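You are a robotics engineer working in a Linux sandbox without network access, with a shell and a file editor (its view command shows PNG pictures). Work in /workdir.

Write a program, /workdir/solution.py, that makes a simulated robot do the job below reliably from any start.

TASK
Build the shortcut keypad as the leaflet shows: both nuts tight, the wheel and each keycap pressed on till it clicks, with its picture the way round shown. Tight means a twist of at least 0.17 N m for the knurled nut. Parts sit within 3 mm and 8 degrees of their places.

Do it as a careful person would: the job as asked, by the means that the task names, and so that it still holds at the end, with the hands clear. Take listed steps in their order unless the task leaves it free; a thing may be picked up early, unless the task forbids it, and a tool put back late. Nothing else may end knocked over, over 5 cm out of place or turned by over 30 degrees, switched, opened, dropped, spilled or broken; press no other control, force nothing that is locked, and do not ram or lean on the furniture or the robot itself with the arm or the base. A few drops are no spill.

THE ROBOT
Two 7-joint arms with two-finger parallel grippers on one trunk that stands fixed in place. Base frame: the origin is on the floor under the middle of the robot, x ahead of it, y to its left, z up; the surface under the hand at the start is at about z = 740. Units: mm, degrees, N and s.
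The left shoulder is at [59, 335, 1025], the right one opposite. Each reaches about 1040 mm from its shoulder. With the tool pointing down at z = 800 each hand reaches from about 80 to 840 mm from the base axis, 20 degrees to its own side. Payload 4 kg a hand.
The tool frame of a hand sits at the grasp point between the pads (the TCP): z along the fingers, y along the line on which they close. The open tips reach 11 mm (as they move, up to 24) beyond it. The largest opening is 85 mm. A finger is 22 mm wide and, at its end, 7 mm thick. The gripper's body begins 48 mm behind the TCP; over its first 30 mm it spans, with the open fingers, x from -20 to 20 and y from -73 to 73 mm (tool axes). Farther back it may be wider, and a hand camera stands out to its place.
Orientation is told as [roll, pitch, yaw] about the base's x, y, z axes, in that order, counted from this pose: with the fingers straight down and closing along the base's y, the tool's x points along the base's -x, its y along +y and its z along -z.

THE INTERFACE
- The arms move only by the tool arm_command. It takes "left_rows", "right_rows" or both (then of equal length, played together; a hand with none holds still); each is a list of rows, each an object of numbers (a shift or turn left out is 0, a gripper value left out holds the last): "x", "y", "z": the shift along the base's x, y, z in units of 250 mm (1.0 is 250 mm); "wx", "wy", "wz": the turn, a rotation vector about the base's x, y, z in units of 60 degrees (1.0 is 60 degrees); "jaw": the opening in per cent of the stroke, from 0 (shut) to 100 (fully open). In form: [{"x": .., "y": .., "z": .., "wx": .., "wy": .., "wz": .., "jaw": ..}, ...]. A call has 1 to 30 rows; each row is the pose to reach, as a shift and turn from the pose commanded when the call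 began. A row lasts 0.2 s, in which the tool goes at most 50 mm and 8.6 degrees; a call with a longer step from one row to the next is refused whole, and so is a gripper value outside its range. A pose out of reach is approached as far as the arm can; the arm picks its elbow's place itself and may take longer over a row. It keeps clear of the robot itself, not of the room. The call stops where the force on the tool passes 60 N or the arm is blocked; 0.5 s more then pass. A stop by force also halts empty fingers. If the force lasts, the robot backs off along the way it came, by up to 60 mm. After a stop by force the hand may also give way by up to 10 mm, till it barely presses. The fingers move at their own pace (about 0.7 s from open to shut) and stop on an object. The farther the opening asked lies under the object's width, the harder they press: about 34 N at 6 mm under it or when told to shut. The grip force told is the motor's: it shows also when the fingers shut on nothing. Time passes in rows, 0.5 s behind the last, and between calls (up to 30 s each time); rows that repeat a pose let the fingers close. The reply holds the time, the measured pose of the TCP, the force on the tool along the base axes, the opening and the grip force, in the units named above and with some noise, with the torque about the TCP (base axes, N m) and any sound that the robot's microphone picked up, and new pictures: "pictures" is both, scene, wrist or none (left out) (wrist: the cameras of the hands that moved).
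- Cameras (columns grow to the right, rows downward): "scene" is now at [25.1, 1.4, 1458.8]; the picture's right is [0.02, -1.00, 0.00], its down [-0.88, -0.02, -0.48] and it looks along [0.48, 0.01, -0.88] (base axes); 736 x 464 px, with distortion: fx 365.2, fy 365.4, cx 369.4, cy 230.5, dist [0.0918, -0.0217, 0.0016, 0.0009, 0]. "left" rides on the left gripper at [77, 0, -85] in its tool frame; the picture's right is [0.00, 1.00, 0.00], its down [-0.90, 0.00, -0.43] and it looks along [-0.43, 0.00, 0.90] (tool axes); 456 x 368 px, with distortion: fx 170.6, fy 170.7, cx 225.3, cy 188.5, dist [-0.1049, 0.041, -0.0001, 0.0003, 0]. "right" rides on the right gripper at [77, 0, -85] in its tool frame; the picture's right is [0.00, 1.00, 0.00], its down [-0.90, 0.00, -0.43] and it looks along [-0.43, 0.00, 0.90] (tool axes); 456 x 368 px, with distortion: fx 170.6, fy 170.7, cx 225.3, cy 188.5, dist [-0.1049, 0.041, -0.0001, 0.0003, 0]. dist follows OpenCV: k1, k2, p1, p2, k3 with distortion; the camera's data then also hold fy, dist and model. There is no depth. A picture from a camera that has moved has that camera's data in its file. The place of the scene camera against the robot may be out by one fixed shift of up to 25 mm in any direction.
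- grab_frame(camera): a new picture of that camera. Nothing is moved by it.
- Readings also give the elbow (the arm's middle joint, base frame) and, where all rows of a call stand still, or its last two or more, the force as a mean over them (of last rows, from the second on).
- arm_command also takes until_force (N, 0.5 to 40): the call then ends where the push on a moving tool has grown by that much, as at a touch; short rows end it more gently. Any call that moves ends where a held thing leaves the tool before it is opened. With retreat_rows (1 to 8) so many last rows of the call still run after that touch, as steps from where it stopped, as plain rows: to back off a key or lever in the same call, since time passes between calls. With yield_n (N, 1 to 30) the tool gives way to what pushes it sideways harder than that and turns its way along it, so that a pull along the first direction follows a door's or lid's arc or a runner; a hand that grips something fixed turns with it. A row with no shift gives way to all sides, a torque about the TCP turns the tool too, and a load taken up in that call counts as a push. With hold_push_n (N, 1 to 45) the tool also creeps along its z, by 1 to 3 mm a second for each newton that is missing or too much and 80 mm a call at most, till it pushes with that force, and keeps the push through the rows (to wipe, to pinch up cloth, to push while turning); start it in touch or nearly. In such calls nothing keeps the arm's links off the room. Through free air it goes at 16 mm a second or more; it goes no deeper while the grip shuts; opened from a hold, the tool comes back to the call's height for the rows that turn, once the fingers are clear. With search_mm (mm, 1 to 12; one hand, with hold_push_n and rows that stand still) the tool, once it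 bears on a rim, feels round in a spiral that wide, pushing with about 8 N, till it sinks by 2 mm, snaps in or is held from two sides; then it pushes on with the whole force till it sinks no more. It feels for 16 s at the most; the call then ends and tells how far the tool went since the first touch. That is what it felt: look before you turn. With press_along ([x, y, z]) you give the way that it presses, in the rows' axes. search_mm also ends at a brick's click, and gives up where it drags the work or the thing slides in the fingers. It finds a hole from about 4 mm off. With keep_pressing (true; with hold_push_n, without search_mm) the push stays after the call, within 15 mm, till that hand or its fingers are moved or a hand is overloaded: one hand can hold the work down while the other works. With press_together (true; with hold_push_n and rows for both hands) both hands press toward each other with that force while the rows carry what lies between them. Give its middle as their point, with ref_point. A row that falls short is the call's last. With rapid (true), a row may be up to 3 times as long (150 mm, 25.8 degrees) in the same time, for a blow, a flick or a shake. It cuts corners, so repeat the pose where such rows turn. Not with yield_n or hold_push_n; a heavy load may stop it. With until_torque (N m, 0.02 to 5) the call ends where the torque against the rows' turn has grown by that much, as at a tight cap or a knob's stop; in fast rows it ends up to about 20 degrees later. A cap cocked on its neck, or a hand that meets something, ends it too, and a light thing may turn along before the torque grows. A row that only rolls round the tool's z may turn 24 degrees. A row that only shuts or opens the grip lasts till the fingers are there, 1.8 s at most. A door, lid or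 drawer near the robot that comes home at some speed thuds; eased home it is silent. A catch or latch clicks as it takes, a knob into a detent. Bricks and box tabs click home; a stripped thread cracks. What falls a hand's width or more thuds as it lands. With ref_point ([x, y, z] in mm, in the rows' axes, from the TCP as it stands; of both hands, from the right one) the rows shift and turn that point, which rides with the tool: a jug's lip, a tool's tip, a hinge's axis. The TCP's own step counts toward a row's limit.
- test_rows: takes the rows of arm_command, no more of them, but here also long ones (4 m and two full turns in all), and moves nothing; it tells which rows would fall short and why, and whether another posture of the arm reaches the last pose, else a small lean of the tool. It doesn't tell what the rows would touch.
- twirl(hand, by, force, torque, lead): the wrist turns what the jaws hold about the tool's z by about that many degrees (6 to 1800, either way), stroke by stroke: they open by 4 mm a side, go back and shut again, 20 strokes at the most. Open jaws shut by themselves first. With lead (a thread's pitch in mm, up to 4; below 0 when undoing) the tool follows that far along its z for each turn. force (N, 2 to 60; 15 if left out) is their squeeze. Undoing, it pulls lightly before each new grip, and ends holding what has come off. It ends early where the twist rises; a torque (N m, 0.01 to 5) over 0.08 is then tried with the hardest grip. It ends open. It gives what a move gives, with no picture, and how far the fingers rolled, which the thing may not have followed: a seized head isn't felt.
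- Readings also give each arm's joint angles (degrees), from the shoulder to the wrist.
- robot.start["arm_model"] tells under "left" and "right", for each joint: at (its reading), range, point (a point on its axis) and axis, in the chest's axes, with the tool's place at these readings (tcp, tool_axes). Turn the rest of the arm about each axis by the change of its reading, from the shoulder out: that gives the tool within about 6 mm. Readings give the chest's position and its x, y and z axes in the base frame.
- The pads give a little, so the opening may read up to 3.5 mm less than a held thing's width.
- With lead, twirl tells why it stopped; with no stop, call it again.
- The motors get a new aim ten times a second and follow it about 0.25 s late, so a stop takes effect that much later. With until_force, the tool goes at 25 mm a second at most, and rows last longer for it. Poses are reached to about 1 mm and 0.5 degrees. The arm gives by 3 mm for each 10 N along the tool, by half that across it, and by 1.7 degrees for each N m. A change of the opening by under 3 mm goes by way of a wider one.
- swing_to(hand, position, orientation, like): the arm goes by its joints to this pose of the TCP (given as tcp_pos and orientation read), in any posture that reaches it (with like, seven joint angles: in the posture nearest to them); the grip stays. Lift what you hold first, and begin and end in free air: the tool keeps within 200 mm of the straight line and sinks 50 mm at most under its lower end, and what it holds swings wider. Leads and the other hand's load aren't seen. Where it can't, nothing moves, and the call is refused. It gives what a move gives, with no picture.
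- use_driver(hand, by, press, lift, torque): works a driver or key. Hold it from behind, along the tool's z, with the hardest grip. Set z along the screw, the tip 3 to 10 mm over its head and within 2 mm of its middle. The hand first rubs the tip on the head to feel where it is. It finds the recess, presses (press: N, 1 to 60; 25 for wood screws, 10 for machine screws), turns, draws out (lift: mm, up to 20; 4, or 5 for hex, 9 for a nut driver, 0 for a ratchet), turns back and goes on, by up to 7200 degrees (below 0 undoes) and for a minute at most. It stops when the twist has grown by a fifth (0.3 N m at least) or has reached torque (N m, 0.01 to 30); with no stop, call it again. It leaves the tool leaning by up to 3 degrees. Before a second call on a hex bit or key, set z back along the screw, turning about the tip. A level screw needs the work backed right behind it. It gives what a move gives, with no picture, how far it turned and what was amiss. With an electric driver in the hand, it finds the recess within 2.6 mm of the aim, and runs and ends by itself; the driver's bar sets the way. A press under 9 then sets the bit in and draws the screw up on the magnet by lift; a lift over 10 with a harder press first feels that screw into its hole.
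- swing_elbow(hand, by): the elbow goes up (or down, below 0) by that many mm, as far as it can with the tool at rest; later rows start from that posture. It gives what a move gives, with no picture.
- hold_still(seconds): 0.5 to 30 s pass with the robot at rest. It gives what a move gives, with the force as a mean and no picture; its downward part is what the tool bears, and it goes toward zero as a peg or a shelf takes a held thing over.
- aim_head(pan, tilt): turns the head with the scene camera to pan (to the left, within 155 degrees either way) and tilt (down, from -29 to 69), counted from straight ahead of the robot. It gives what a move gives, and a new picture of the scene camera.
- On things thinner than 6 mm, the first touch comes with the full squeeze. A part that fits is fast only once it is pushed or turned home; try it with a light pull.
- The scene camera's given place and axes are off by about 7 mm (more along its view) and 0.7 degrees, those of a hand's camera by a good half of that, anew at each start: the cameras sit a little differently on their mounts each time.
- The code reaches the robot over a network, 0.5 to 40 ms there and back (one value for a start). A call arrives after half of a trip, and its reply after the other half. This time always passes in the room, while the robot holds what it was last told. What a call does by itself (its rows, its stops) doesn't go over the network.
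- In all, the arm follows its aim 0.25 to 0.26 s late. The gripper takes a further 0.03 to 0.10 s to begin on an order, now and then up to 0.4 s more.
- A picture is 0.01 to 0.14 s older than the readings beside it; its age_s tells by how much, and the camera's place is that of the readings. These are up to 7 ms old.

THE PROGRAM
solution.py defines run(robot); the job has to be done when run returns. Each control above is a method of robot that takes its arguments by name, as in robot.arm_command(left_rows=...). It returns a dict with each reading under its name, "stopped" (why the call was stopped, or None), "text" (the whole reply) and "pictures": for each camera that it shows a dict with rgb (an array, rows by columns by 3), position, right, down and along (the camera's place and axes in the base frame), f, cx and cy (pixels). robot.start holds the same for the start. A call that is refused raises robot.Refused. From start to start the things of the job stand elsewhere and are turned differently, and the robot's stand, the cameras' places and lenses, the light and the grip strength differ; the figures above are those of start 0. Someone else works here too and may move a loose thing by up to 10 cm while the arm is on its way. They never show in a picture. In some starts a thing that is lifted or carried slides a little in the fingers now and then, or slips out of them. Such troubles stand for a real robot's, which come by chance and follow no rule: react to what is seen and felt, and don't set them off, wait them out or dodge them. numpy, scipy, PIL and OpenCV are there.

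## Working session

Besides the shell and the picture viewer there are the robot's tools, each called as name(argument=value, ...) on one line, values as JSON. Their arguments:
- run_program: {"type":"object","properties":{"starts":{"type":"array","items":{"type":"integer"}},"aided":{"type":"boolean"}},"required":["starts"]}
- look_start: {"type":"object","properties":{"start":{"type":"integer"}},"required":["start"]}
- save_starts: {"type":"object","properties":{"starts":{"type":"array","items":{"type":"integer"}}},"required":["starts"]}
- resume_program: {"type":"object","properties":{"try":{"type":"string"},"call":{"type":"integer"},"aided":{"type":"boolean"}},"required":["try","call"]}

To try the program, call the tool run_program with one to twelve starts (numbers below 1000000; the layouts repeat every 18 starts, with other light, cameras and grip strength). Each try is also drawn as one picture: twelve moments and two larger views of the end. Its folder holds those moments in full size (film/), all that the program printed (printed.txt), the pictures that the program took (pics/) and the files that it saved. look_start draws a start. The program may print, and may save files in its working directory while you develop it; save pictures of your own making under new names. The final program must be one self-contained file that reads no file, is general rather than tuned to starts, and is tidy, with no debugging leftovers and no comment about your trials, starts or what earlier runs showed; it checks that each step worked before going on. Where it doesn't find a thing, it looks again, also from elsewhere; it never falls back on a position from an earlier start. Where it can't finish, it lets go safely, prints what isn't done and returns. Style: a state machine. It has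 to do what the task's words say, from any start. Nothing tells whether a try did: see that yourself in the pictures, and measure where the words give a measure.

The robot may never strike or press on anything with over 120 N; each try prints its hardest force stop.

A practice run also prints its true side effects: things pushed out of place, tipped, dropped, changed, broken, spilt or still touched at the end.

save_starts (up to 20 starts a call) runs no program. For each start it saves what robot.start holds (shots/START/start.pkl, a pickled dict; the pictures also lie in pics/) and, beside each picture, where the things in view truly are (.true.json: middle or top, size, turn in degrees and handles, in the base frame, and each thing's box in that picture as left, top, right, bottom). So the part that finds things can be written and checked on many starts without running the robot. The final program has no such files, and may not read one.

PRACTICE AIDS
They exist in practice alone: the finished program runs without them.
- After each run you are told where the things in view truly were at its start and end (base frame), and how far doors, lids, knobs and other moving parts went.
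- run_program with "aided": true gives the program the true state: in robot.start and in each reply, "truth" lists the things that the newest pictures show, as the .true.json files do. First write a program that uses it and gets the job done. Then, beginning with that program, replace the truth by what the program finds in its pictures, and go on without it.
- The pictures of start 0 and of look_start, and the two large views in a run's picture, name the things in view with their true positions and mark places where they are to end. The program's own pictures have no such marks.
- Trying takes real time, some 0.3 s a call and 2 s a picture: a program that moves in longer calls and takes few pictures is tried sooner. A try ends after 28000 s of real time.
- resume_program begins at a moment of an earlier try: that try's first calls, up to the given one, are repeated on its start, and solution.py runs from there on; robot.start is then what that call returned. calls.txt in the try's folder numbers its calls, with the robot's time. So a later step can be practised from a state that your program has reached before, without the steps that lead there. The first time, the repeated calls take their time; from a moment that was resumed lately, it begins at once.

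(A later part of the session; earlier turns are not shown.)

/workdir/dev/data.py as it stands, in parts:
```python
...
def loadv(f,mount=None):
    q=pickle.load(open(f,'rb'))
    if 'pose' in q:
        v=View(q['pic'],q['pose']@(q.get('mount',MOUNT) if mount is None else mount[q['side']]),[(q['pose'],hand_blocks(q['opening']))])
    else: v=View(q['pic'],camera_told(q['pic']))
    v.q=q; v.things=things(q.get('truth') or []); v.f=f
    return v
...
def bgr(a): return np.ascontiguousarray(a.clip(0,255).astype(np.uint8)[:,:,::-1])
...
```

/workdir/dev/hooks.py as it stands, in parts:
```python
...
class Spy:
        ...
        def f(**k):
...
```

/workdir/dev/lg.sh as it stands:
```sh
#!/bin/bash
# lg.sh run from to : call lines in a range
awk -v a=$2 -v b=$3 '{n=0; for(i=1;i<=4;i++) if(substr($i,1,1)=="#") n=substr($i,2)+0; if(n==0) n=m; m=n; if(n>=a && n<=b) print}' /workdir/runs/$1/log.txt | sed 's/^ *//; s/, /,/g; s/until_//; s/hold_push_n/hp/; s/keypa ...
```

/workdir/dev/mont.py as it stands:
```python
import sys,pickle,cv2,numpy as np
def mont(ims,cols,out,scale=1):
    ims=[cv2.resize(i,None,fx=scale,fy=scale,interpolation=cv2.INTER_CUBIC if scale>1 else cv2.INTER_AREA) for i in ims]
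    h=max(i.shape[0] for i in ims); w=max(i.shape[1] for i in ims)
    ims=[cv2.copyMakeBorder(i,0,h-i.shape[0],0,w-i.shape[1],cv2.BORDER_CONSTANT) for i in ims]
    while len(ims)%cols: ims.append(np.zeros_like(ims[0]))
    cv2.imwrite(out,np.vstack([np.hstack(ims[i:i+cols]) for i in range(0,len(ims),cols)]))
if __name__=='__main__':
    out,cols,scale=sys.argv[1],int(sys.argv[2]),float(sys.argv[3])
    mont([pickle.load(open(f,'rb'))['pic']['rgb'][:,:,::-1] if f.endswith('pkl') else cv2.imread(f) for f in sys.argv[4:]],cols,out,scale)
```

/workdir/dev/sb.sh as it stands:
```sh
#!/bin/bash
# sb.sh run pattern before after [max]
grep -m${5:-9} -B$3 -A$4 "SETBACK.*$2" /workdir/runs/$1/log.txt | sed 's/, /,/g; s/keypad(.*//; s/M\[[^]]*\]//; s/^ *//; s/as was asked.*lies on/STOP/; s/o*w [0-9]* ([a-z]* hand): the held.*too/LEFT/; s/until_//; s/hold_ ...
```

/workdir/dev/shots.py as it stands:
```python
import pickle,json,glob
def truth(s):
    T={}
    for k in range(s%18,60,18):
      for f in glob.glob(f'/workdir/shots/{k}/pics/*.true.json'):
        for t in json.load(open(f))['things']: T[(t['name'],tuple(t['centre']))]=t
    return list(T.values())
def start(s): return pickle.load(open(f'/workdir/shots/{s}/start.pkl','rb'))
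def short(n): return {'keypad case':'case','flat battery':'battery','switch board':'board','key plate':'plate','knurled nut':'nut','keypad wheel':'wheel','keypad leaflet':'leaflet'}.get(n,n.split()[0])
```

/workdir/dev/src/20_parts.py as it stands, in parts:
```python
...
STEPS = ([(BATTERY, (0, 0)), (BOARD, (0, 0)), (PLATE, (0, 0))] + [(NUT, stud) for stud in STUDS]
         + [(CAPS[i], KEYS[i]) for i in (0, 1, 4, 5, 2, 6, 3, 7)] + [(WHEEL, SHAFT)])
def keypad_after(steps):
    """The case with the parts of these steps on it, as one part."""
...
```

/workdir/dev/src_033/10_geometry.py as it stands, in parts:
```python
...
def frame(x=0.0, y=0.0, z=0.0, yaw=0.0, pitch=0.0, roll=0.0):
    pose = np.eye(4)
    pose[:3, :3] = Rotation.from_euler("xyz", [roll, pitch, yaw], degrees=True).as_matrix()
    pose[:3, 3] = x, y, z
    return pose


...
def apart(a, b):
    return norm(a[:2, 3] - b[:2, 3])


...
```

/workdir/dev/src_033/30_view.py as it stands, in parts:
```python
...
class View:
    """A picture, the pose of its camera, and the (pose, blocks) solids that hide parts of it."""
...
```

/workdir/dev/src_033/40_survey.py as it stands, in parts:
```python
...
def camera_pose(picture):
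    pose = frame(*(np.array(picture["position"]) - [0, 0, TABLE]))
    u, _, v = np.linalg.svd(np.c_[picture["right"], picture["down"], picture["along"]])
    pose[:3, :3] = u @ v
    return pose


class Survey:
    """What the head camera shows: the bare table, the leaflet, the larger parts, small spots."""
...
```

run_program(starts=[37,25,26,29,30,42,43,38,39,45,46,54], aided=true)

```text
start 37: the program ran to its end; ended at 1034 s after 610 calls; force stops 0; side effects: none; picture: runs/034_start37/film.png
truly, at the start (base frame, mm): keypad case middle [455.0, 17.0, 761.0], turned -170.0 degrees; flat battery middle [323.0, 148.0, 746.0], turned 70.0 degrees; switch board middle [394.0, 295.0, 751.0], turned 12.0 degrees; key plate middle [591.0, 214.0, 744.0], turned -98.0 degrees; knurled nut middle [320.0, -156.0, 748.0], turned -18.0 degrees; knurled nut middle [394.0, 171.0, 748.0], turned -19.0 degrees; red keycap middle [442.0, -95.0, 746.0], turned -136.0 degrees; green keycap middle [407.0, -311.0, 746.0], turned 44.0 degrees; yellow keycap middle [479.0, -152.0, 746.0], turned 127.0 degrees; blue keycap middle [438.0, -165.0, 746.0], turned 36.0 degrees; white keycap middle [360.0, -457.0, 746.0], turned -173.0 degrees; black keycap middle [631.0, -425.0, 746.0], turned -111.0 degrees; orange keycap middle [526.0, -128.0, 746.0], turned 45.0 degrees; purple keycap middle [649.0, -129.0, 746.0], turned 51.0 degrees; keypad wheel middle [630.0, -86.0, 748.0], turned 103.0 degrees; keypad leaflet middle [786.0, 86.0, 873.0], turned -93.0 degrees
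truly, at the end (base frame, mm): keypad case middle [456.0, 17.0, 761.0], turned -170.0 degrees; switch board middle [455.0, 16.0, 770.0], turned 11.0 degrees; key plate middle [455.0, 16.0, 765.0], turned 11.0 degrees; knurled nut middle [537.0, 32.0, 777.0], turned 6.0 degrees; knurled nut middle [374.0, 2.0, 777.0], turned -55.0 degrees; red keycap middle [403.0, 24.0, 779.0], turned 11.0 degrees; green keycap middle [426.0, 28.0, 779.0], turned 10.0 degrees; yellow keycap middle [448.0, 32.0, 779.0], turned 11.0 degrees; blue keycap middle [471.0, 36.0, 779.0], turned 10.0 degrees; white keycap middle [409.0, -10.0, 779.0], turned 10.0 degrees; black keycap middle [432.0, -6.0, 779.0], turned 11.0 degrees; orange keycap middle [455.0, -1.0, 779.0], turned 11.0 degrees; purple keycap middle [477.0, 3.0, 779.0], turned 11.0 degrees; keypad wheel middle [504.0, 25.0, 779.0], turned 114.0 degrees; putty eraser middle [448.0, -610.0, 749.0], turned -98.0 degrees; lid middle [700.0, 570.0, 908.0], turned -95.0 degrees
the keypad is built

start 25: the program ran to its end; ended at 1048 s after 613 calls; force stops 0; side effects: none; picture: runs/034_start25/film.png
truly, at the start (base frame, mm): keypad case middle [582.0, 70.0, 761.0], turned -162.0 degrees; flat battery middle [411.0, 235.0, 746.0], turned -30.0 degrees; switch board middle [511.0, 258.0, 751.0], turned -79.0 degrees; key plate middle [628.0, 315.0, 744.0], turned -91.0 degrees; knurled nut middle [613.0, 178.0, 748.0], turned -135.0 degrees; knurled nut middle [369.0, 109.0, 748.0], turned 65.0 degrees; red keycap middle [677.0, -47.0, 746.0], turned 116.0 degrees; green keycap middle [494.0, -80.0, 746.0], turned -94.0 degrees; yellow keycap middle [370.0, 174.0, 746.0], turned -116.0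 degrees; blue keycap middle [432.0, 82.0, 746.0], turned 4.0 degrees; white keycap middle [634.0, -349.0, 746.0], turned -44.0 degrees; black keycap middle [400.0, -96.0, 746.0], turned 149.0 degrees; orange keycap middle [550.0, -367.0, 746.0], turned 9.0 degrees; purple keycap middle [628.0, -268.0, 746.0], turned 157.0 degrees; keypad wheel middle [418.0, 19.0, 748.0], turned 33.0 degrees; putty eraser middle [498.0, -510.0, 749.0], turned -98.0 degrees
truly, at the end (base frame, mm): keypad case middle [581.0, 69.0, 761.0], turned -162.0 degrees; key plate middle [580.0, 69.0, 765.0], turned -162.0 degrees; knurled nut middle [660.0, 95.0, 777.0], turned -16.0 degrees; knurled nut middle [502.0, 43.0, 777.0], turned 3.0 degrees; red keycap middle [633.0, 68.0, 779.0], turned -162.0 degrees; green keycap middle [611.0, 61.0, 779.0], turned -161.0 degrees; yellow keycap middle [589.0, 54.0, 779.0], turned -162.0 degrees; blue keycap middle [568.0, 47.0, 779.0], turned -162.0 degrees; white keycap middle [622.0, 101.0, 779.0], turned -162.0 degrees; black keycap middle [601.0, 93.0, 779.0], turned -161.0 degrees; orange keycap middle [579.0, 86.0, 779.0], turned -162.0 degrees; purple keycap middle [557.0, 79.0, 779.0], turned -162.0 degrees; keypad wheel middle [534.0, 53.0, 779.0], turned 22.0 degrees; putty eraser middle [498.0, -510.0, 749.0], turned -98.0 degrees; pastels middle [598.0, -500.0, 750.0], turned -84.0 degrees; lid middle [750.0, 670.0, 908.0], turned -95.0 degrees
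setback: the part slipped out of the fingers
setback: the part slipped out of the fingers
setback: the part slipped out of the fingers
the keypad is built

start 26: the program ran to its end; ended at 987 s after 582 calls; force stops 0; side effects: none; picture: runs/034_start26/film.png
truly, at the start (base frame, mm): keypad case middle [429.0, 71.0, 761.0], turned 6.0 degrees; flat battery middle [411.0, 230.0, 746.0], turned -6.0 degrees; switch board middle [507.0, 340.0, 751.0], turned 88.0 degrees; key plate middle [604.0, 214.0, 744.0], turned 92.0 degrees; knurled nut middle [351.0, 410.0, 748.0], turned -113.0 degrees; knurled nut middle [384.0, -79.0, 748.0], turned -139.0 degrees; red keycap middle [579.0, -63.0, 746.0], turned -36.0 degrees; green keycap middle [413.0, -1.0, 746.0], turned -154.0 degrees; yellow keycap middle [584.0, -204.0, 746.0], turned -135.0 degrees; blue keycap middle [544.0, 146.0, 746.0], turned -168.0 degrees; white keycap middle [474.0, 150.0, 746.0], turned -136.0 degrees; black keycap middle [485.0, -94.0, 746.0], turned 0.0 degrees; orange keycap middle [522.0, -187.0, 746.0], turned 17.0 degrees; purple keycap middle [636.0, -123.0, 746.0], turned -76.0 degrees; keypad wheel middle [360.0, -195.0, 748.0], turned -71.0 degrees; keypad leaflet middle [786.0, -14.0, 873.0], turned -85.0 degrees
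truly, at the end (base frame, mm): keypad case middle [425.0, 70.0, 761.0], turned 6.0 degrees; switch board middle [425.0, 70.0, 770.0], turned 6.0 degrees; key plate middle [424.0, 70.0, 765.0], turned 6.0 degrees; knurled nut middle [342.0, 61.0, 777.0], turned 113.0 degrees; knurled nut middle [507.0, 78.0, 777.0], turned -153.0 degrees; red keycap middle [373.0, 82.0, 779.0], turned 5.0 degrees; green keycap middle [396.0, 84.0, 779.0], turned 6.0 degrees; yellow keycap middle [419.0, 86.0, 779.0], turned 6.0 degrees; blue keycap middle [442.0, 89.0, 779.0], turned 6.0 degrees; white keycap middle [377.0, 48.0, 779.0], turned 6.0 degrees; black keycap middle [399.0, 50.0, 779.0], turned 5.0 degrees; orange keycap middle [422.0, 53.0, 779.0], turned 6.0 degrees; purple keycap middle [445.0, 55.0, 779.0], turned 6.0 degrees; keypad wheel middle [473.0, 75.0, 779.0], turned -36.0 degrees; putty eraser middle [448.0, -510.0, 749.0], turned -98.0 degrees; pastels middle [548.0, -500.0, 750.0], turned -84.0 degrees
the keypad is built

start 29: the program ran to its end; ended at 1019 s after 586 calls; force stops 0; side effects: none; picture: runs/034_start29/film.png
truly, at the start (base frame, mm): keypad case middle [536.0, 66.0, 761.0], turned -109.0 degrees; flat battery middle [357.0, 246.0, 746.0], turned 28.0 degrees; switch board middle [514.0, 310.0, 751.0], turned -96.0 degrees; key plate middle [657.0, 293.0, 744.0], turned -90.0 degrees; knurled nut middle [672.0, 31.0, 748.0], turned -69.0 degrees; knurled nut middle [679.0, 102.0, 748.0], turned -22.0 degrees; red keycap middle [570.0, -171.0, 746.0], turned -114.0 degrees; green keycap middle [577.0, -242.0, 746.0], turned 123.0 degrees; yellow keycap middle [329.0, 154.0, 746.0], turned 16.0 degrees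; blue keycap middle [637.0, 132.0, 746.0], turned -152.0 degrees; white keycap middle [420.0, 191.0, 746.0], turned 66.0 degrees; black keycap middle [710.0, -247.0, 746.0], turned -77.0 degrees; orange keycap middle [430.0, 83.0, 746.0], turned -41.0 degrees; purple keycap middle [617.0, -201.0, 746.0], turned 105.0 degrees; keypad wheel middle [418.0, -20.0, 748.0], turned -58.0 degrees; keypad leaflet middle [843.0, 187.0, 873.0], turned -100.0 degrees
truly, at the end (base frame, mm): keypad case middle [538.0, 64.0, 761.0], turned -110.0 degrees; switch board middle [538.0, 64.0, 770.0], turned -110.0 degrees; key plate middle [538.0, 64.0, 765.0], turned -110.0 degrees; knurled nut middle [510.0, -14.0, 777.0], turned -113.0 degrees; knurled nut middle [566.0, 142.0, 777.0], turned -29.0 degrees; red keycap middle [571.0, 105.0, 779.0], turned -110.0 degrees; green keycap middle [563.0, 83.0, 779.0], turned -110.0 degrees; yellow keycap middle [555.0, 62.0, 779.0], turned -110.0 degrees; blue keycap middle [548.0, 40.0, 779.0], turned -110.0 degrees; white keycap middle [539.0, 117.0, 779.0], turned -110.0 degrees; black keycap middle [531.0, 95.0, 779.0], turned -110.0 degrees; orange keycap middle [523.0, 73.0, 779.0], turned -110.0 degrees; purple keycap middle [516.0, 52.0, 779.0], turned -110.0 degrees; keypad wheel middle [521.0, 18.0, 779.0], turned -138.0 degrees; putty eraser middle [498.0, -510.0, 749.0], turned -98.0 degrees; pastels middle [598.0, -500.0, 750.0], turned -84.0 degrees
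the keypad is built

start 30: the program ran to its end; ended at 1107 s after 641 calls; force stops 0; side effects: none; picture: runs/034_start30/film.png
truly, at the start (base frame, mm): keypad case middle [344.0, 26.0, 761.0], turned -87.0 degrees; flat battery middle [354.0, 261.0, 746.0], turned 159.0 degrees; switch board middle [440.0, 150.0, 751.0], turned -93.0 degrees; key plate middle [585.0, 251.0, 744.0], turned -86.0 degrees; knurled nut middle [361.0, 180.0, 748.0], turned 168.0 degrees; knurled nut middle [447.0, -65.0, 748.0], turned 159.0 degrees; red keycap middle [583.0, -261.0, 746.0], turned 163.0 degrees; green keycap middle [518.0, -154.0, 746.0], turned 106.0 degrees; yellow keycap middle [594.0, -213.0, 746.0], turned 130.0 degrees; blue keycap middle [424.0, -190.0, 746.0], turned 135.0 degrees; white keycap middle [526.0, -74.0, 746.0], turned -57.0 degrees; black keycap middle [680.0, -266.0, 746.0], turned -161.0 degrees; orange keycap middle [550.0, -193.0, 746.0], turned 121.0 degrees; purple keycap middle [499.0, -18.0, 746.0], turned -123.0 degrees; keypad wheel middle [473.0, -388.0, 748.0], turned -19.0 degrees; keypad leaflet middle [803.0, 51.0, 873.0], turned -84.0 degrees
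truly, at the end (base frame, mm): keypad case middle [343.0, 23.0, 761.0], turned -86.0 degrees; switch board middle [344.0, 23.0, 770.0], turned -86.0 degrees; key plate middle [343.0, 23.0, 765.0], turned -86.0 degrees; knurled nut middle [338.0, 106.0, 777.0], turned 119.0 degrees; knurled nut middle [349.0, -60.0, 777.0], turned 134.0 degrees; red keycap middle [357.0, 74.0, 779.0], turned -86.0 degrees; green keycap middle [359.0, 51.0, 779.0], turned -87.0 degrees; yellow keycap middle [360.0, 28.0, 779.0], turned -86.0 degrees; blue keycap middle [362.0, 5.0, 779.0], turned -87.0 degrees; white keycap middle [323.0, 72.0, 779.0], turned -87.0 degrees; black keycap middle [325.0, 49.0, 779.0], turned -86.0 degrees; orange keycap middle [326.0, 26.0, 779.0], turned -87.0 degrees; purple keycap middle [328.0, 3.0, 779.0], turned -86.0 degrees; keypad wheel middle [347.0, -26.0, 779.0], turned -14.0 degrees; putty eraser middle [448.0, -610.0, 749.0], turned -98.0 degrees; lid middle [700.0, 570.0, 908.0], turned -95.0 degrees
setback: the fingers did not close on the battery
setback: the part slipped out of the fingers
setback: the part slipped out of the fingers
setback: the part slipped out of the fingers
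setback: the part slipped out of the fingers
the keypad is built

start 42: the program ran to its end; ended at 1084 s after 614 calls; force stops 0; side effects: none; picture: runs/034_start42/film.png
truly, at the start (base frame, mm): keypad case middle [632.0, -215.0, 761.0], turned -108.0 degrees; flat battery middle [510.0, 116.0, 746.0], turned 137.0 degrees; switch board middle [438.0, 311.0, 751.0], turned 93.0 degrees; key plate middle [547.0, 276.0, 744.0], turned -87.0 degrees; knurled nut middle [390.0, 56.0, 748.0], turned 148.0 degrees; knurled nut middle [288.0, 105.0, 748.0], turned 179.0 degrees; red keycap middle [442.0, 0.0, 746.0], turned -31.0 degrees; green keycap middle [335.0, -97.0, 746.0], turned -19.0 degrees; yellow keycap middle [512.0, 55.0, 746.0], turned 170.0 degrees; blue keycap middle [512.0, -120.0, 746.0], turned -112.0 degrees; white keycap middle [283.0, 29.0, 746.0], turned 116.0 degrees; black keycap middle [334.0, 31.0, 746.0], turned -173.0 degrees; orange keycap middle [495.0, -193.0, 746.0], turned -111.0 degrees; purple keycap middle [423.0, -183.0, 746.0], turned -2.0 degrees; keypad wheel middle [571.0, 116.0, 748.0], turned -167.0 degrees; keypad leaflet middle [785.0, 146.0, 873.0], turned -90.0 degrees
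truly, at the end (base frame, mm): keypad case middle [500.0, -53.0, 761.0], turned -150.0 degrees; switch board middle [501.0, -53.0, 770.0], turned 30.0 degrees; key plate middle [501.0, -53.0, 765.0], turned 30.0 degrees; knurled nut middle [429.0, -95.0, 777.0], turned 115.0 degrees; knurled nut middle [572.0, -11.0, 777.0], turned 137.0 degrees; red keycap middle [449.0, -64.0, 779.0], turned 30.0 degrees; green keycap middle [469.0, -52.0, 779.0], turned 31.0 degrees; yellow keycap middle [489.0, -41.0, 779.0], turned 30.0 degrees; blue keycap middle [508.0, -29.0, 779.0], turned 30.0 degrees; white keycap middle [466.0, -93.0, 779.0], turned 30.0 degrees; black keycap middle [486.0, -81.0, 779.0], turned 31.0 degrees; orange keycap middle [506.0, -70.0, 779.0], turned 30.0 degrees; purple keycap middle [526.0, -58.0, 779.0], turned 30.0 degrees; keypad wheel middle [543.0, -28.0, 779.0], turned 164.0 degrees; putty eraser middle [448.0, -460.0, 749.0], turned -98.0 degrees; pastels middle [548.0, -450.0, 750.0], turned -84.0 degrees
setback: the part slipped out of the fingers
setback: the part slipped out of the fingers
the keypad is built

start 43: the program ran to its end; ended at 1819 s after 892 calls; force stops 0; side effects: none; picture: runs/034_start43/film.png
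truly, at the start (base frame, mm): keypad case middle [582.0, 70.0, 761.0], turned -162.0 degrees; flat battery middle [411.0, 235.0, 746.0], turned -30.0 degrees; switch board middle [511.0, 258.0, 751.0], turned -79.0 degrees; key plate middle [628.0, 315.0, 744.0], turned -91.0 degrees; knurled nut middle [613.0, 178.0, 748.0], turned -135.0 degrees; knurled nut middle [369.0, 109.0, 748.0], turned 65.0 degrees; red keycap middle [677.0, -47.0, 746.0], turned 116.0 degrees; green keycap middle [494.0, -80.0, 746.0], turned -94.0 degrees; yellow keycap middle [370.0, 173.0, 746.0], turned -116.0 degrees; blue keycap middle [432.0, 82.0, 746.0], turned 3.0 degrees; white keycap middle [634.0, -350.0, 746.0], turned -44.0 degrees; black keycap middle [400.0, -96.0, 746.0], turned 149.0 degrees; orange keycap middle [550.0, -367.0, 746.0], turned 9.0 degrees; purple keycap middle [628.0, -268.0, 746.0], turned 157.0 degrees; keypad wheel middle [418.0, 19.0, 748.0], turned 33.0 degrees; putty eraser middle [498.0, -510.0, 749.0], turned -98.0 degrees
truly, at the end (base frame, mm): keypad case middle [583.0, 68.0, 761.0], turned -163.0 degrees; switch board middle [582.0, 67.0, 770.0], turned -163.0 degrees; key plate middle [582.0, 67.0, 765.0], turned -163.0 degrees; knurled nut middle [503.0, 44.0, 777.0], turned 131.0 degrees; knurled nut middle [662.0, 92.0, 777.0], turned -144.0 degrees; red keycap middle [635.0, 66.0, 779.0], turned -163.0 degrees; green keycap middle [613.0, 59.0, 779.0], turned -163.0 degrees; yellow keycap middle [405.0, 105.0, 746.0], turned -122.0 degrees; blue keycap middle [432.0, 83.0, 746.0], turned 3.0 degrees; white keycap middle [625.0, 98.0, 779.0], turned -163.0 degrees; black keycap middle [603.0, 91.0, 779.0], turned -164.0 degrees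; orange keycap middle [550.0, -367.0, 746.0], turned 9.0 degrees; purple keycap middle [628.0, -268.0, 746.0], turned 157.0 degrees; keypad wheel middle [418.0, 19.0, 748.0], turned 33.0 degrees; putty eraser middle [498.0, -510.0, 749.0], turned -98.0 degrees; pastels middle [598.0, -500.0, 750.0], turned -84.0 degrees
setback: the part slipped out of the fingers
setback: the part slipped out of the fingers
setback: the fingers met something on their way to the yellow keycap
setback: the fingers met something on their way to the yellow keycap
setback: the fingers met something on their way to the yellow keycap
setback: the fingers met something on their way to the yellow keycap
setback: the fingers did not close on the yellow keycap
setback: the fingers did not close on the yellow keycap
not done: yellow keycap, orange keycap, blue keycap, purple keycap, wheel

start 38: the program ran to its end; ended at 1054 s after 600 calls; force stops 0; side effects: none; picture: runs/034_start38/film.png
truly, at the start (base frame, mm): keypad case middle [448.0, 80.0, 761.0], turned -90.0 degrees; flat battery middle [286.0, 194.0, 746.0], turned 107.0 degrees; switch board middle [371.0, 340.0, 751.0], turned -90.0 degrees; key plate middle [538.0, 294.0, 744.0], turned -88.0 degrees; knurled nut middle [354.0, 3.0, 748.0], turned -178.0 degrees; knurled nut middle [531.0, 24.0, 748.0], turned -143.0 degrees; red keycap middle [588.0, -76.0, 746.0], turned 123.0 degrees; green keycap middle [394.0, -54.0, 746.0], turned 5.0 degrees; yellow keycap middle [541.0, -96.0, 746.0], turned -155.0 degrees; blue keycap middle [323.0, -210.0, 746.0], turned -162.0 degrees; white keycap middle [430.0, -113.0, 746.0], turned 143.0 degrees; black keycap middle [345.0, -82.0, 746.0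], turned -56.0 degrees; orange keycap middle [355.0, -254.0, 746.0], turned -130.0 degrees; purple keycap middle [575.0, 17.0, 746.0], turned 51.0 degrees; keypad wheel middle [433.0, -53.0, 748.0], turned -177.0 degrees; keypad leaflet middle [717.0, 127.0, 873.0], turned -89.0 degrees
truly, at the end (base frame, mm): keypad case middle [450.0, 79.0, 761.0], turned -90.0 degrees; switch board middle [451.0, 79.0, 770.0], turned -90.0 degrees; key plate middle [451.0, 79.0, 765.0], turned -90.0 degrees; knurled nut middle [450.0, -4.0, 777.0], turned 162.0 degrees; knurled nut middle [451.0, 162.0, 777.0], turned 175.0 degrees; red keycap middle [468.0, 129.0, 779.0], turned -90.0 degrees; green keycap middle [468.0, 106.0, 779.0], turned -90.0 degrees; yellow keycap middle [468.0, 83.0, 779.0], turned -90.0 degrees; blue keycap middle [467.0, 60.0, 779.0], turned -91.0 degrees; white keycap middle [434.0, 129.0, 779.0], turned -90.0 degrees; black keycap middle [434.0, 106.0, 779.0], turned -91.0 degrees; orange keycap middle [434.0, 83.0, 779.0], turned -91.0 degrees; purple keycap middle [433.0, 60.0, 779.0], turned -90.0 degrees; keypad wheel middle [450.0, 30.0, 779.0], turned -177.0 degrees; putty eraser middle [398.0, -510.0, 749.0], turned -98.0 degrees; pastels middle [498.0, -500.0, 750.0], turned -84.0 degrees
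the keypad is built

start 39: the program ran to its end; ended at 1324 s after 832 calls; force stops 0; side effects: none; picture: runs/034_start39/film.png
truly, at the start (base frame, mm): keypad case middle [265.0, -28.0, 761.0], turned 96.0 degrees; flat battery middle [436.0, 108.0, 746.0], turned -67.0 degrees; switch board middle [355.0, 277.0, 751.0], turned 137.0 degrees; key plate middle [556.0, 277.0, 744.0], turned -84.0 degrees; knurled nut middle [494.0, 132.0, 748.0], turned 60.0 degrees; knurled nut middle [443.0, -57.0, 748.0], turned 17.0 degrees; red keycap middle [353.0, -17.0, 746.0], turned -15.0 degrees; green keycap middle [278.0, -254.0, 746.0], turned -172.0 degrees; yellow keycap middle [362.0, -156.0, 746.0], turned -75.0 degrees; blue keycap middle [398.0, 12.0, 746.0], turned -127.0 degrees; white keycap middle [544.0, -93.0, 746.0], turned -91.0 degrees; black keycap middle [414.0, -305.0, 746.0], turned -24.0 degrees; orange keycap middle [485.0, -97.0, 746.0], turned -119.0 degrees; purple keycap middle [577.0, 91.0, 746.0], turned 63.0 degrees; keypad wheel middle [507.0, -34.0, 748.0], turned -13.0 degrees; keypad leaflet middle [749.0, 3.0, 873.0], turned -81.0 degrees
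truly, at the end (base frame, mm): keypad case middle [264.0, -34.0, 761.0], turned 98.0 degrees; switch board middle [264.0, -34.0, 770.0], turned 98.0 degrees; key plate middle [264.0, -34.0, 765.0], turned 98.0 degrees; knurled nut middle [252.0, 48.0, 777.0], turned 107.0 degrees; knurled nut middle [275.0, -116.0, 777.0], turned 64.0 degrees; red keycap middle [254.0, -86.0, 779.0], turned 98.0 degrees; green keycap middle [250.0, -63.0, 779.0], turned 98.0 degrees; yellow keycap middle [247.0, -40.0, 779.0], turned 98.0 degrees; blue keycap middle [244.0, -18.0, 779.0], turned 98.0 degrees; white keycap middle [287.0, -81.0, 779.0], turned 98.0 degrees; black keycap middle [284.0, -59.0, 779.0], turned 97.0 degrees; orange keycap middle [281.0, -36.0, 779.0], turned 98.0 degrees; purple keycap middle [278.0, -13.0, 779.0], turned 98.0 degrees; keypad wheel middle [257.0, 14.0, 779.0], turned -67.0 degrees; putty eraser middle [398.0, -560.0, 749.0], turned -98.0 degrees; pastels middle [498.0, -550.0, 750.0], turned -84.0 degrees
setback: the fingers did not close on the board
setback: the part slipped out of the fingers
setback: the part slipped out of the fingers
setback: the part slipped out of the fingers
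setback: the part slipped out of the fingers
the keypad is built

start 45: the program ran to its end; ended at 1166 s after 667 calls; force stops 0; side effects: none; picture: runs/034_start45/film.png
truly, at the start (base frame, mm): keypad case middle [486.0, 80.0, 761.0], turned 46.0 degrees; flat battery middle [271.0, 112.0, 746.0], turned 85.0 degrees; switch board middle [412.0, 285.0, 751.0], turned -99.0 degrees; key plate middle [562.0, 312.0, 744.0], turned -89.0 degrees; knurled nut middle [708.0, 309.0, 748.0], turned 5.0 degrees; knurled nut middle [326.0, 292.0, 748.0], turned -117.0 degrees; red keycap middle [429.0, -79.0, 746.0], turned 70.0 degrees; green keycap middle [497.0, -44.0, 746.0], turned 60.0 degrees; yellow keycap middle [359.0, -140.0, 746.0], turned -159.0 degrees; blue keycap middle [383.0, -84.0, 746.0], turned -108.0 degrees; white keycap middle [641.0, -210.0, 746.0], turned 126.0 degrees; black keycap middle [303.0, -97.0, 746.0], turned -83.0 degrees; orange keycap middle [350.0, -270.0, 746.0], turned 11.0 degrees; purple keycap middle [505.0, -117.0, 746.0], turned -180.0 degrees; keypad wheel middle [451.0, -249.0, 748.0], turned 29.0 degrees; keypad leaflet middle [735.0, 42.0, 873.0], turned -82.0 degrees
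truly, at the end (base frame, mm): keypad case middle [487.0, 79.0, 761.0], turned 46.0 degrees; switch board middle [487.0, 79.0, 770.0], turned -134.0 degrees; key plate middle [487.0, 79.0, 765.0], turned -134.0 degrees; knurled nut middle [430.0, 19.0, 777.0], turned 122.0 degrees; knurled nut middle [545.0, 139.0, 777.0], turned -179.0 degrees; red keycap middle [534.0, 103.0, 779.0], turned -134.0 degrees; green keycap middle [518.0, 87.0, 779.0], turned -134.0 degrees; yellow keycap middle [502.0, 70.0, 779.0], turned -134.0 degrees; blue keycap middle [486.0, 54.0, 779.0], turned -134.0 degrees; white keycap middle [509.0, 127.0, 779.0], turned -133.0 degrees; black keycap middle [494.0, 110.0, 779.0], turned -133.0 degrees; orange keycap middle [478.0, 94.0, 779.0], turned -133.0 degrees; purple keycap middle [462.0, 77.0, 779.0], turned -134.0 degrees; keypad wheel middle [453.0, 44.0, 779.0], turned -44.0 degrees; putty eraser middle [398.0, -510.0, 749.0], turned -98.0 degrees; pastels middle [498.0, -500.0, 750.0], turned -84.0 degrees
setback: there is no clear way past the leaflet
the keypad is built

start 46: the program ran to its end; ended at 979 s after 569 calls; force stops 0; side effects: none; picture: runs/034_start46/film.png
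truly, at the start (base frame, mm): keypad case middle [467.0, 4.0, 761.0], turned -93.0 degrees; flat battery middle [350.0, 25.0, 746.0], turned -156.0 degrees; switch board middle [471.0, 241.0, 751.0], turned 91.0 degrees; key plate middle [596.0, 134.0, 744.0], turned 73.0 degrees; knurled nut middle [464.0, -154.0, 748.0], turned -160.0 degrees; knurled nut middle [585.0, -8.0, 748.0], turned 151.0 degrees; red keycap middle [547.0, -87.0, 746.0], turned 176.0 degrees; green keycap middle [435.0, -408.0, 746.0], turned -60.0 degrees; yellow keycap middle [536.0, -320.0, 746.0], turned -94.0 degrees; blue keycap middle [606.0, -326.0, 746.0], turned -42.0 degrees; white keycap middle [503.0, -232.0, 746.0], turned 52.0 degrees; black keycap middle [653.0, -58.0, 746.0], turned 26.0 degrees; orange keycap middle [354.0, -117.0, 746.0], turned 119.0 degrees; purple keycap middle [336.0, -38.0, 746.0], turned 179.0 degrees; keypad wheel middle [362.0, -157.0, 748.0], turned 87.0 degrees; keypad leaflet middle [799.0, -106.0, 873.0], turned -86.0 degrees
truly, at the end (base frame, mm): keypad case middle [468.0, 3.0, 761.0], turned -93.0 degrees; switch board middle [468.0, 3.0, 770.0], turned 87.0 degrees; key plate middle [468.0, 3.0, 765.0], turned 87.0 degrees; knurled nut middle [464.0, -80.0, 777.0], turned 28.0 degrees; knurled nut middle [472.0, 86.0, 777.0], turned 9.0 degrees; red keycap middle [448.0, -46.0, 779.0], turned 88.0 degrees; green keycap middle [450.0, -23.0, 779.0], turned 87.0 degrees; yellow keycap middle [451.0, 0.0, 779.0], turned 87.0 degrees; blue keycap middle [452.0, 23.0, 779.0], turned 87.0 degrees; white keycap middle [482.0, -48.0, 779.0], turned 87.0 degrees; black keycap middle [484.0, -25.0, 779.0], turned 87.0 degrees; orange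 keycap middle [485.0, -2.0, 779.0], turned 87.0 degrees; purple keycap middle [486.0, 21.0, 779.0], turned 87.0 degrees; keypad wheel middle [471.0, 52.0, 779.0], turned 23.0 degrees; putty eraser middle [448.0, -610.0, 749.0], turned -98.0 degrees; lid middle [700.0, 570.0, 908.0], turned -95.0 degrees
setback: the fingers met something on their way to the plate
the keypad is built

start 54: the program ran to its end; ended at 972 s after 557 calls; force stops 0; side effects: none; picture: runs/034_start54/film.png
truly, at the start (base frame, mm): keypad case middle [500.0, -83.0, 761.0], turned -4.0 degrees; flat battery middle [496.0, 166.0, 746.0], turned 110.0 degrees; switch board middle [566.0, 137.0, 751.0], turned -89.0 degrees; key plate middle [669.0, 203.0, 744.0], turned 92.0 degrees; knurled nut middle [474.0, 60.0, 748.0], turned -157.0 degrees; knurled nut middle [508.0, -169.0, 748.0], turned -50.0 degrees; red keycap middle [606.0, -236.0, 746.0], turned 51.0 degrees; green keycap middle [359.0, -98.0, 746.0], turned -152.0 degrees; yellow keycap middle [351.0, -209.0, 746.0], turned -79.0 degrees; blue keycap middle [651.0, 5.0, 746.0], turned -149.0 degrees; white keycap middle [423.0, 63.0, 746.0], turned 81.0 degrees; black keycap middle [543.0, -9.0, 746.0], turned -55.0 degrees; orange keycap middle [432.0, -239.0, 746.0], turned 169.0 degrees; purple keycap middle [396.0, -298.0, 746.0], turned -163.0 degrees; keypad wheel middle [369.0, 81.0, 748.0], turned 106.0 degrees; keypad leaflet middle [841.0, -25.0, 873.0], turned -89.0 degrees
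truly, at the end (base frame, mm): keypad case middle [501.0, -84.0, 761.0], turned -4.0 degrees; switch board middle [502.0, -84.0, 770.0], turned 176.0 degrees; key plate middle [502.0, -84.0, 765.0], turned 176.0 degrees; knurled nut middle [418.0, -78.0, 777.0], turned -32.0 degrees; knurled nut middle [584.0, -90.0, 777.0], turned 43.0 degrees; red keycap middle [550.0, -105.0, 779.0], turned 176.0 degrees; green keycap middle [527.0, -103.0, 779.0], turned 176.0 degrees; yellow keycap middle [504.0, -102.0, 779.0], turned 176.0 degrees; blue keycap middle [481.0, -100.0, 779.0], turned 175.0 degrees; white keycap middle [553.0, -71.0, 779.0], turned 176.0 degrees; black keycap middle [530.0, -69.0, 779.0], turned 176.0 degrees; orange keycap middle [507.0, -68.0, 779.0], turned 176.0 degrees; purple keycap middle [484.0, -66.0, 779.0], turned 176.0 degrees; keypad wheel middle [453.0, -81.0, 779.0], turned -109.0 degrees; putty eraser middle [498.0, -610.0, 749.0], turned -98.0 degrees; pastels middle [598.0, -600.0, 750.0], turned -84.0 degrees
the keypad is built
```

```bash
cd /workdir/dev; grep -E "^[A-Z]" ../runs/034_start43/log.txt | sed -n '/done=9/,$p' | grep -v -E "^(SURVEY|CHOOSE)" | sed 's/keypad(.*//; s/done=9//; s/keycap//' | head -60; for s in 45 46; do ./sb.sh 034_start$s "" 7 2 1; done
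```

```text
CHECK  #443 t809 black  right turn=180 part(399.8 -96.0 0.0 y148.5) 
SEARCH  #448 t820 yellow  left turn=180 part(369.9 173.0 0.0 y-117.0) 
AIM  #451 t823 yellow  left turn=180 part(370.1 173.3 0.0 y-115.5) 
GRASP  #455 t829 yellow  left turn=180 part(370.1 173.3 0.0 y-115.5) 
SETBACK the part slipped out of the fingers
CARRY  #457 t833 yellow  left turn=180 part(370.1 173.3 0.0 y-115.5) 
RECOVER  #458 t834 yellow  left turn=180 part(370.1 173.3 0.0 y-115.5) 
SEARCH  #464 t846 yellow  left turn=180 part(403.8 104.5 0.0 y-122.3) 
AIM  #467 t851 yellow  left turn=180 part(404.3 104.9 0.0 y-122.3) 
SETBACK the fingers met something on their way to the yellow 
GRASP  #470 t858 yellow  left turn=180 part(404.3 104.9 0.0 y-122.3) 
RECOVER  #471 t859 yellow  left turn=180 part(404.3 104.9 0.0 y-122.3) 
SEARCH  #477 t869 yellow  left turn=180 part(404.5 105.0 0.0 y-122.3) 
AIM  #480 t877 yellow  left turn=0 part(404.4 105.3 0.0 y-122.3) 
SETBACK the fingers met something on their way to the yellow 
GRASP  #483 t884 yellow  left turn=0 part(404.4 105.3 0.0 y-122.3) 
RECOVER  #484 t885 yellow  left turn=0 part(404.4 105.3 0.0 y-122.3) 
SEARCH  #490 t896 yellow  left turn=0 part(404.4 105.1 0.0 y-122.3) 
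AIM  #493 t901 yellow  left turn=180 part(404.4 105.1 0.0 y-122.3) 
SETBACK the fingers met something on their way to the yellow 
GRASP  #496 t908 yellow  left turn=180 part(404.4 105.1 0.0 y-122.3) 
RECOVER  #497 t909 yellow  left turn=180 part(404.4 105.1 0.0 y-122.3) 
SEARCH  #503 t919 yellow  left turn=180 part(404.5 104.6 0.0 y-122.3) 
AIM  #506 t926 yellow  left turn=0 part(404.5 105.1 0.0 y-122.3) 
SETBACK the fingers met something on their way to the yellow 
GRASP  #509 t934 yellow  left turn=0 part(404.5 105.1 0.0 y-122.3) 
RECOVER  #510 t934 yellow  left turn=0 part(404.5 105.1 0.0 y-122.3) 
SEARCH  #516 t946 yellow  left turn=0 part(400.5 101.2 28.8 y-122.4) 
AIM  #519 t952 yellow  left turn=270 part(414.3 98.4 28.8 y-122.4) 
AIM  #522 t957 yellow  left turn=270 partNone 
SEARCH  #525 t963 yellow  left turn=270 part(409.4 101.2 28.8 y-123.0) 
AIM  #528 t969 yellow  left turn=90 part(393.5 112.3 28.8 y-121.5) 
AIM  #531 t978 yellow  left turn=0 part(403.3 107.6 28.8 y-121.5) 
AIM  #534 t986 yellow  left turn=90 part(394.1 111.7 28.8 y-121.5) 
AIM  #537 t991 yellow  left turn=90 part(392.7 111.8 28.8 y-123.0) 
SETBACK the fingers did not close on the yellow 
GRASP  #542 t1000 yellow  left turn=90 part(392.7 111.8 28.8 y-123.0) 
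RECOVER  #543 t1001 yellow  left turn=90 part(392.7 111.8 28.8 y-123.0) 
SEARCH  #549 t1012 yellow  left turn=90 part(397.2 102.2 28.8 y57.4) 
AIM  #552 t1016 yellow  left turn=0 part(403.0 103.2 28.8 y-122.6) 
AIM  #555 t1021 yellow  left turn=180 part(398.4 94.5 28.8 y-122.6) 
AIM  #558 t1026 yellow  left turn=270 part(413.9 97.2 28.8 y-121.1) 
AIM  #561 t1034 yellow  left turn=90 part(395.7 109.6 28.8 y-121.1) 
AIM  #564 t1040 yellow  left turn=270 part(413.5 99.5 28.8 y-122.6) 
AIM  #567 t1048 yellow  left turn=90 part(395.9 110.3 28.8 y-122.6) 
AIM  #570 t1054 yellow  left turn=270 part(413.3 99.6 28.8 y-122.6) 
AIM  #573 t1062 yellow  left turn=90 part(395.9 110.6 28.8 y-122.6) 
AIM  #576 t1069 yellow  left turn=270 part(413.6 99.7 28.8 y-122.6) 
AIM  #579 t1077 yellow  left turn=90 part(395.6 110.2 28.8 y-122.6) 
AIM  #582 t1084 yellow  left turn=270 part(413.3 99.6 28.8 y-122.6) 
AIM  #585 t1091 yellow  left turn=90 part(395.9 110.6 28.8 y-122.6) 
AIM  #588 t1098 yellow  left turn=270 partNone 
SEARCH  #591 t1106 yellow  left turn=270 part(409.2 101.2 28.8 y-121.5) 
AIM  #594 t1113 yellow  left turn=90 part(395.1 110.4 28.8 y-121.5) 
AIM  #597 t1118 yellow  left turn=180 part(397.0 95.1 28.8 y-123.0) 
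AIM  #600 t1124 yellow  left turn=270 part(413.4 97.3 28.8 y-123.0) 
AIM  #603 t1132 yellow  left turn=90 part(395.8 110.2 28.8 y-123.0) 
AIM  #606 t1137 yellow  left turn=180 part(397.0 95.6 28.8 y-123.0) 
AIM  #609 t1143 yellow  left turn=270 partNone 
SEARCH  #613 t1158 yellow  right turn=270 part(560.7 -364.9 0.0 y-177.0) 
#253 t449 l n1 -> 706.9 310.7 91.1 y-150.1 w32.5 F[-0.2,-0.2,0.3] 
AIM done=4 #254 t449 nut left turn=210 part(707.9 309.1 0.0 y0.0) 
#255 t451 l n1 -> 708.0 310.4 78.8 y-149.6 w32.5 F[0.3,0.0,0.6] 
#256 t453 l n2 force=3 -> 707.9 308.5 32.2 y-150.1 w32.5 F[-0.6,-1.0,0.3] 
#257 t455 l n4 force=3 -> 707.8 309.2 28.1 y-150.1 w32.5 F[-1.0,0.6,-0.5] 
#258 t456 l n1 jaw=0 -> 707.1 308.5 28.5 y-150.1 w22.8 F[0.4,-0.5,1.6] | nut [ 0.9 0.5 -20.5] y5 tilt1 g44
GRASP done=4 #258 t456 nut left turn=210 part(707.9 309.1 0.0 y0.0) 
SETBACK there is no clear way past the leaflet
CARRY done=4 #258 t456 nut left turn=210 part(707.9 309.1 0.0 y0.0) 
#259 t457 l n1 -> 707.2 308.6 28.5 y-150.1 w22.8 F[-0.5,-0.3,0.5] | nut [ 0.8 0.4 -20.5] y5 tilt1 g44
CHOOSE done=2 #66 t112 plate left turn=0 part(596.5 133.4 0.0 y73.0) 
#67 t117 l n11 jaw=67 -> 595.9 134.8 94.5 y73.3 w67.0 F[0.9,0.4,-0.2] 
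#68 t119 l n1 -> 595.6 134.0 93.0 y73.3 w67.0 F[0.1,-0.1,1.4] 
AIM done=2 #69 t119 plate left turn=0 part(596.3 134.2 0.0 y72.9) 
#70 t121 l n1 -> 595.7 134.3 72.0 y72.8 w67.0 F[-0.2,0.6,0.5] 
#71 t123 l n2 force=3 -> 594.9 135.9 25.4 y72.8 w67.0 F[0.0,0.2,0.6] 
#72 t125 l n4 force=3 -> 596.8 133.3 24.8 y72.8 w67.0 F[1.1,0.7,1.3] STOP 
SETBACK the fingers met something on their way to the plate
GRASP done=2 #72 t125 plate left turn=0 part(596.3 134.2 0.0 y72.9) 
#73 t125 l n1 -> 595.6 134.4 24.9 y72.8 w67.0 F[0.0,-0.6,0.6] 
```

```bash
cd /workdir/dev; ./lg.sh 034_start43 465 471;  ./lg.sh 034_start43 481 483; cat > t3.py <<'E'
from data import *
ims=[]
for n in ['466_aim','479_aim','515_search','518_aim']:
    v=loadv('../runs/034_start43/v%s.pkl'%n); ims.append(bgr(v.rgb))
    print([(t['name'],t['centre'],t['yaw'],t['tilt']) for t in v.q['truth'] if norm(np.array(t['centre'][:2])-[404,105])<70])
cv2.imwrite('/tmp/a.png',np.hstack(ims[:3]))
s=loadv('../runs/034_start43/'+sorted(f for f in __import__('os').listdir('../runs/034_start43') if f.startswith('s46'))[0])
q=s.q; m=keypad_after(STEPS[:q['done']])
S=Survey(View(q['pic'],q['shift']@camera_pose(q['pic'])),{m:q['keypad']})
print([sp[:2,3].round() for sp,_ in S.spots if apart(sp,frame(404,105))<90])
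E
python3 t3.py
```

```text
#465 t850 l n3 jaw=27 -> 403.6 105.4 92.7 y57.8 w27.9 F[-0.6,1.2,0.1] M[0.0,0.04,0.02] 
#466 t851 l n1 -> 403.7 104.9 92.6 y57.7 w27.9 F[-0.8,-0.7,0.2] M[0.01,0.05,-0.01] 
AIM done=9 #467 t851 yellow keycap left turn=180 part(404.3 104.9 0.0 y-122.3) 
#468 t855 l n1 -> 403.5 105.2 75.3 y57.7 w27.9 F[-0.9,0.2,-0.5] M[0.01,-0.01,0.01] 
#469 t857 l n2 force=3 -> 403.9 105.2 29.8 y57.7 w27.9 F[-0.3,0.0,-0.7] M[0.02,0.01,-0.01] 
#470 t858 l n4 force=3 -> 404.3 105.1 29.7 y57.7 w27.9 F[-0.6,-0.3,0.4] M[-0.03,0.04,0.02] STOP 
SETBACK the fingers met something on their way to the yellow keycap
GRASP done=9 #470 t858 yellow keycap left turn=180 part(404.3 104.9 0.0 y-122.3) 
#471 t859 l n1 -> 404.3 105.1 29.7 y57.7 w27.9 F[0.1,0.1,-0.6] M[-0.01,-0.02,0.01] 
RECOVER done=9 #471 t859 yellow keycap left turn=180 part(404.3 104.9 0.0 y-122.3) 
#481 t881 l n1 -> 404.4 105.1 75.3 y-122.4 w27.7 F[-0.3,0.2,0.4] M[0.0,0.0,0.01] 
#482 t883 l n2 force=3 -> 404.5 105.1 29.5 y-122.3 w27.7 F[0.0,0.3,0.9] M[0.04,-0.02,0.02] 
#483 t884 l n4 force=3 -> 404.7 104.4 29.5 y-122.3 w27.7 F[-0.5,-0.5,0.6] M[-0.01,0.01,0.0] STOP 
SETBACK the fingers met something on their way to the yellow keycap
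GRASP done=9 #483 t884 yellow keycap left turn=0 part(404.4 105.3 0.0 y-122.3) Traceback (most recent call last):
  File "/workdir/dev/t3.py", line 4, in <module>
    v=loadv('../runs/034_start43/v%s.pkl'%n); ims.append(bgr(v.rgb))
  File "/workdir/dev/data.py", line 11, in loadv
    q=pickle.load(open(f,'rb'))
                  ~~~~^^^^^^^^
FileNotFoundError: [Errno 2] No such file or directory: '../runs/034_start43/v466_aim.pkl'
```

View /tmp/a.png

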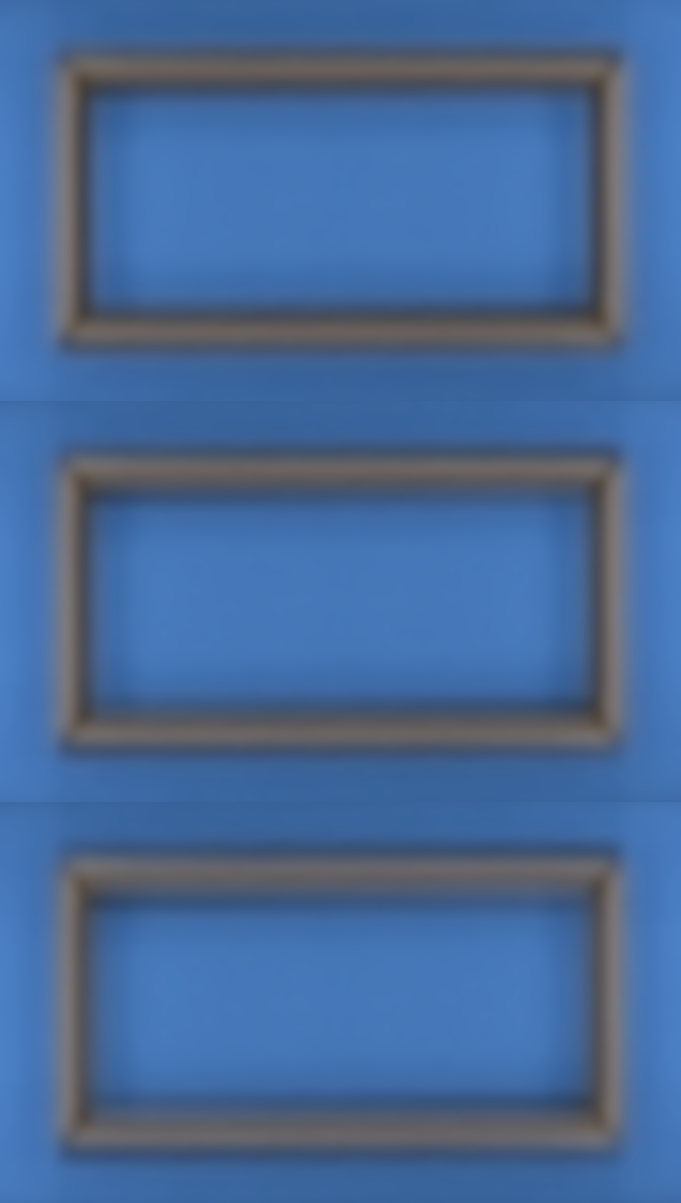

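```bash
cd /workdir/dev; grep -E "^ *(469|470|483|496|509)\b" ../runs/034_start43/calls.txt | cut -c1-400; grep -E "#(469|470|482|483|495|496|508|509) " ../runs/034_start43/log.txt | grep -v GRASP| cut -c1-220; sed -i "s/'466_aim','479_aim','515_search','518_aim'/'467_aim','480_aim','516_search'/" t3.py; python3 t3.py
```

```text
469 856.9 s arm_command
470 858.0 s arm_command
483 884.0 s arm_command
496 908.1 s arm_command
509 933.8 s arm_command
    #469 t857 l n2 until_force=3 -> 403.9 105.2 29.8 y57.7 w27.9 F[-0.3, 0.0, -0.7] M[0.02, 0.01, -0.01]   
    #470 t858 l n4 until_force=3 -> 404.3 105.1 29.7 y57.7 w27.9 F[-0.6, -0.3, 0.4] M[-0.03, 0.04, 0.02]  as was asked; the commanded pose now lies on  
    #482 t883 l n2 until_force=3 -> 404.5 105.1 29.5 y-122.3 w27.7 F[0.0, 0.3, 0.9] M[0.04, -0.02, 0.02]   
    #483 t884 l n4 until_force=3 -> 404.7 104.4 29.5 y-122.3 w27.7 F[-0.5, -0.5, 0.6] M[-0.01, 0.01, 0.0]  as was asked; the commanded pose now lies on  
    #495 t907 l n2 until_force=3 -> 404.1 105.7 30.8 y57.6 w27.8 F[0.3, -0.1, -0.3] M[0.0, -0.04, -0.01]   
    #496 t908 l n4 until_force=3 -> 404.5 105.8 29.5 y57.7 w27.8 F[-0.5, 0.7, 0.7] M[-0.02, -0.02, 0.04]  as was asked; the commanded pose now lies on  
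    #508 t933 l n2 until_force=3 -> 404.9 105.1 30.8 y-122.4 w27.2 F[0.2, 0.7, -0.1] M[-0.01, 0.0, 0.01]   
    #509 t934 l n4 until_force=3 -> 404.6 104.3 30.0 y-122.4 w27.2 F[0.1, 0.6, 1.1] M[0.01, -0.01, 0.0]  as was asked; the commanded pose now lies on  
[('yellow keycap', [405.0, 105.0, 746.0], -122.0, 0), ('blue keycap', [432.0, 82.0, 746.0], 3.0, 0)]
[('yellow keycap', [405.0, 105.0, 746.0], -122.0, 0), ('blue keycap', [432.0, 82.0, 746.0], 4.0, 0)]
[('yellow keycap', [405.0, 105.0, 746.0], -122.0, 0), ('blue keycap', [432.0, 83.0, 746.0], 3.0, 0)]
[array([416.,  22.]), array([408., 105.])]
```

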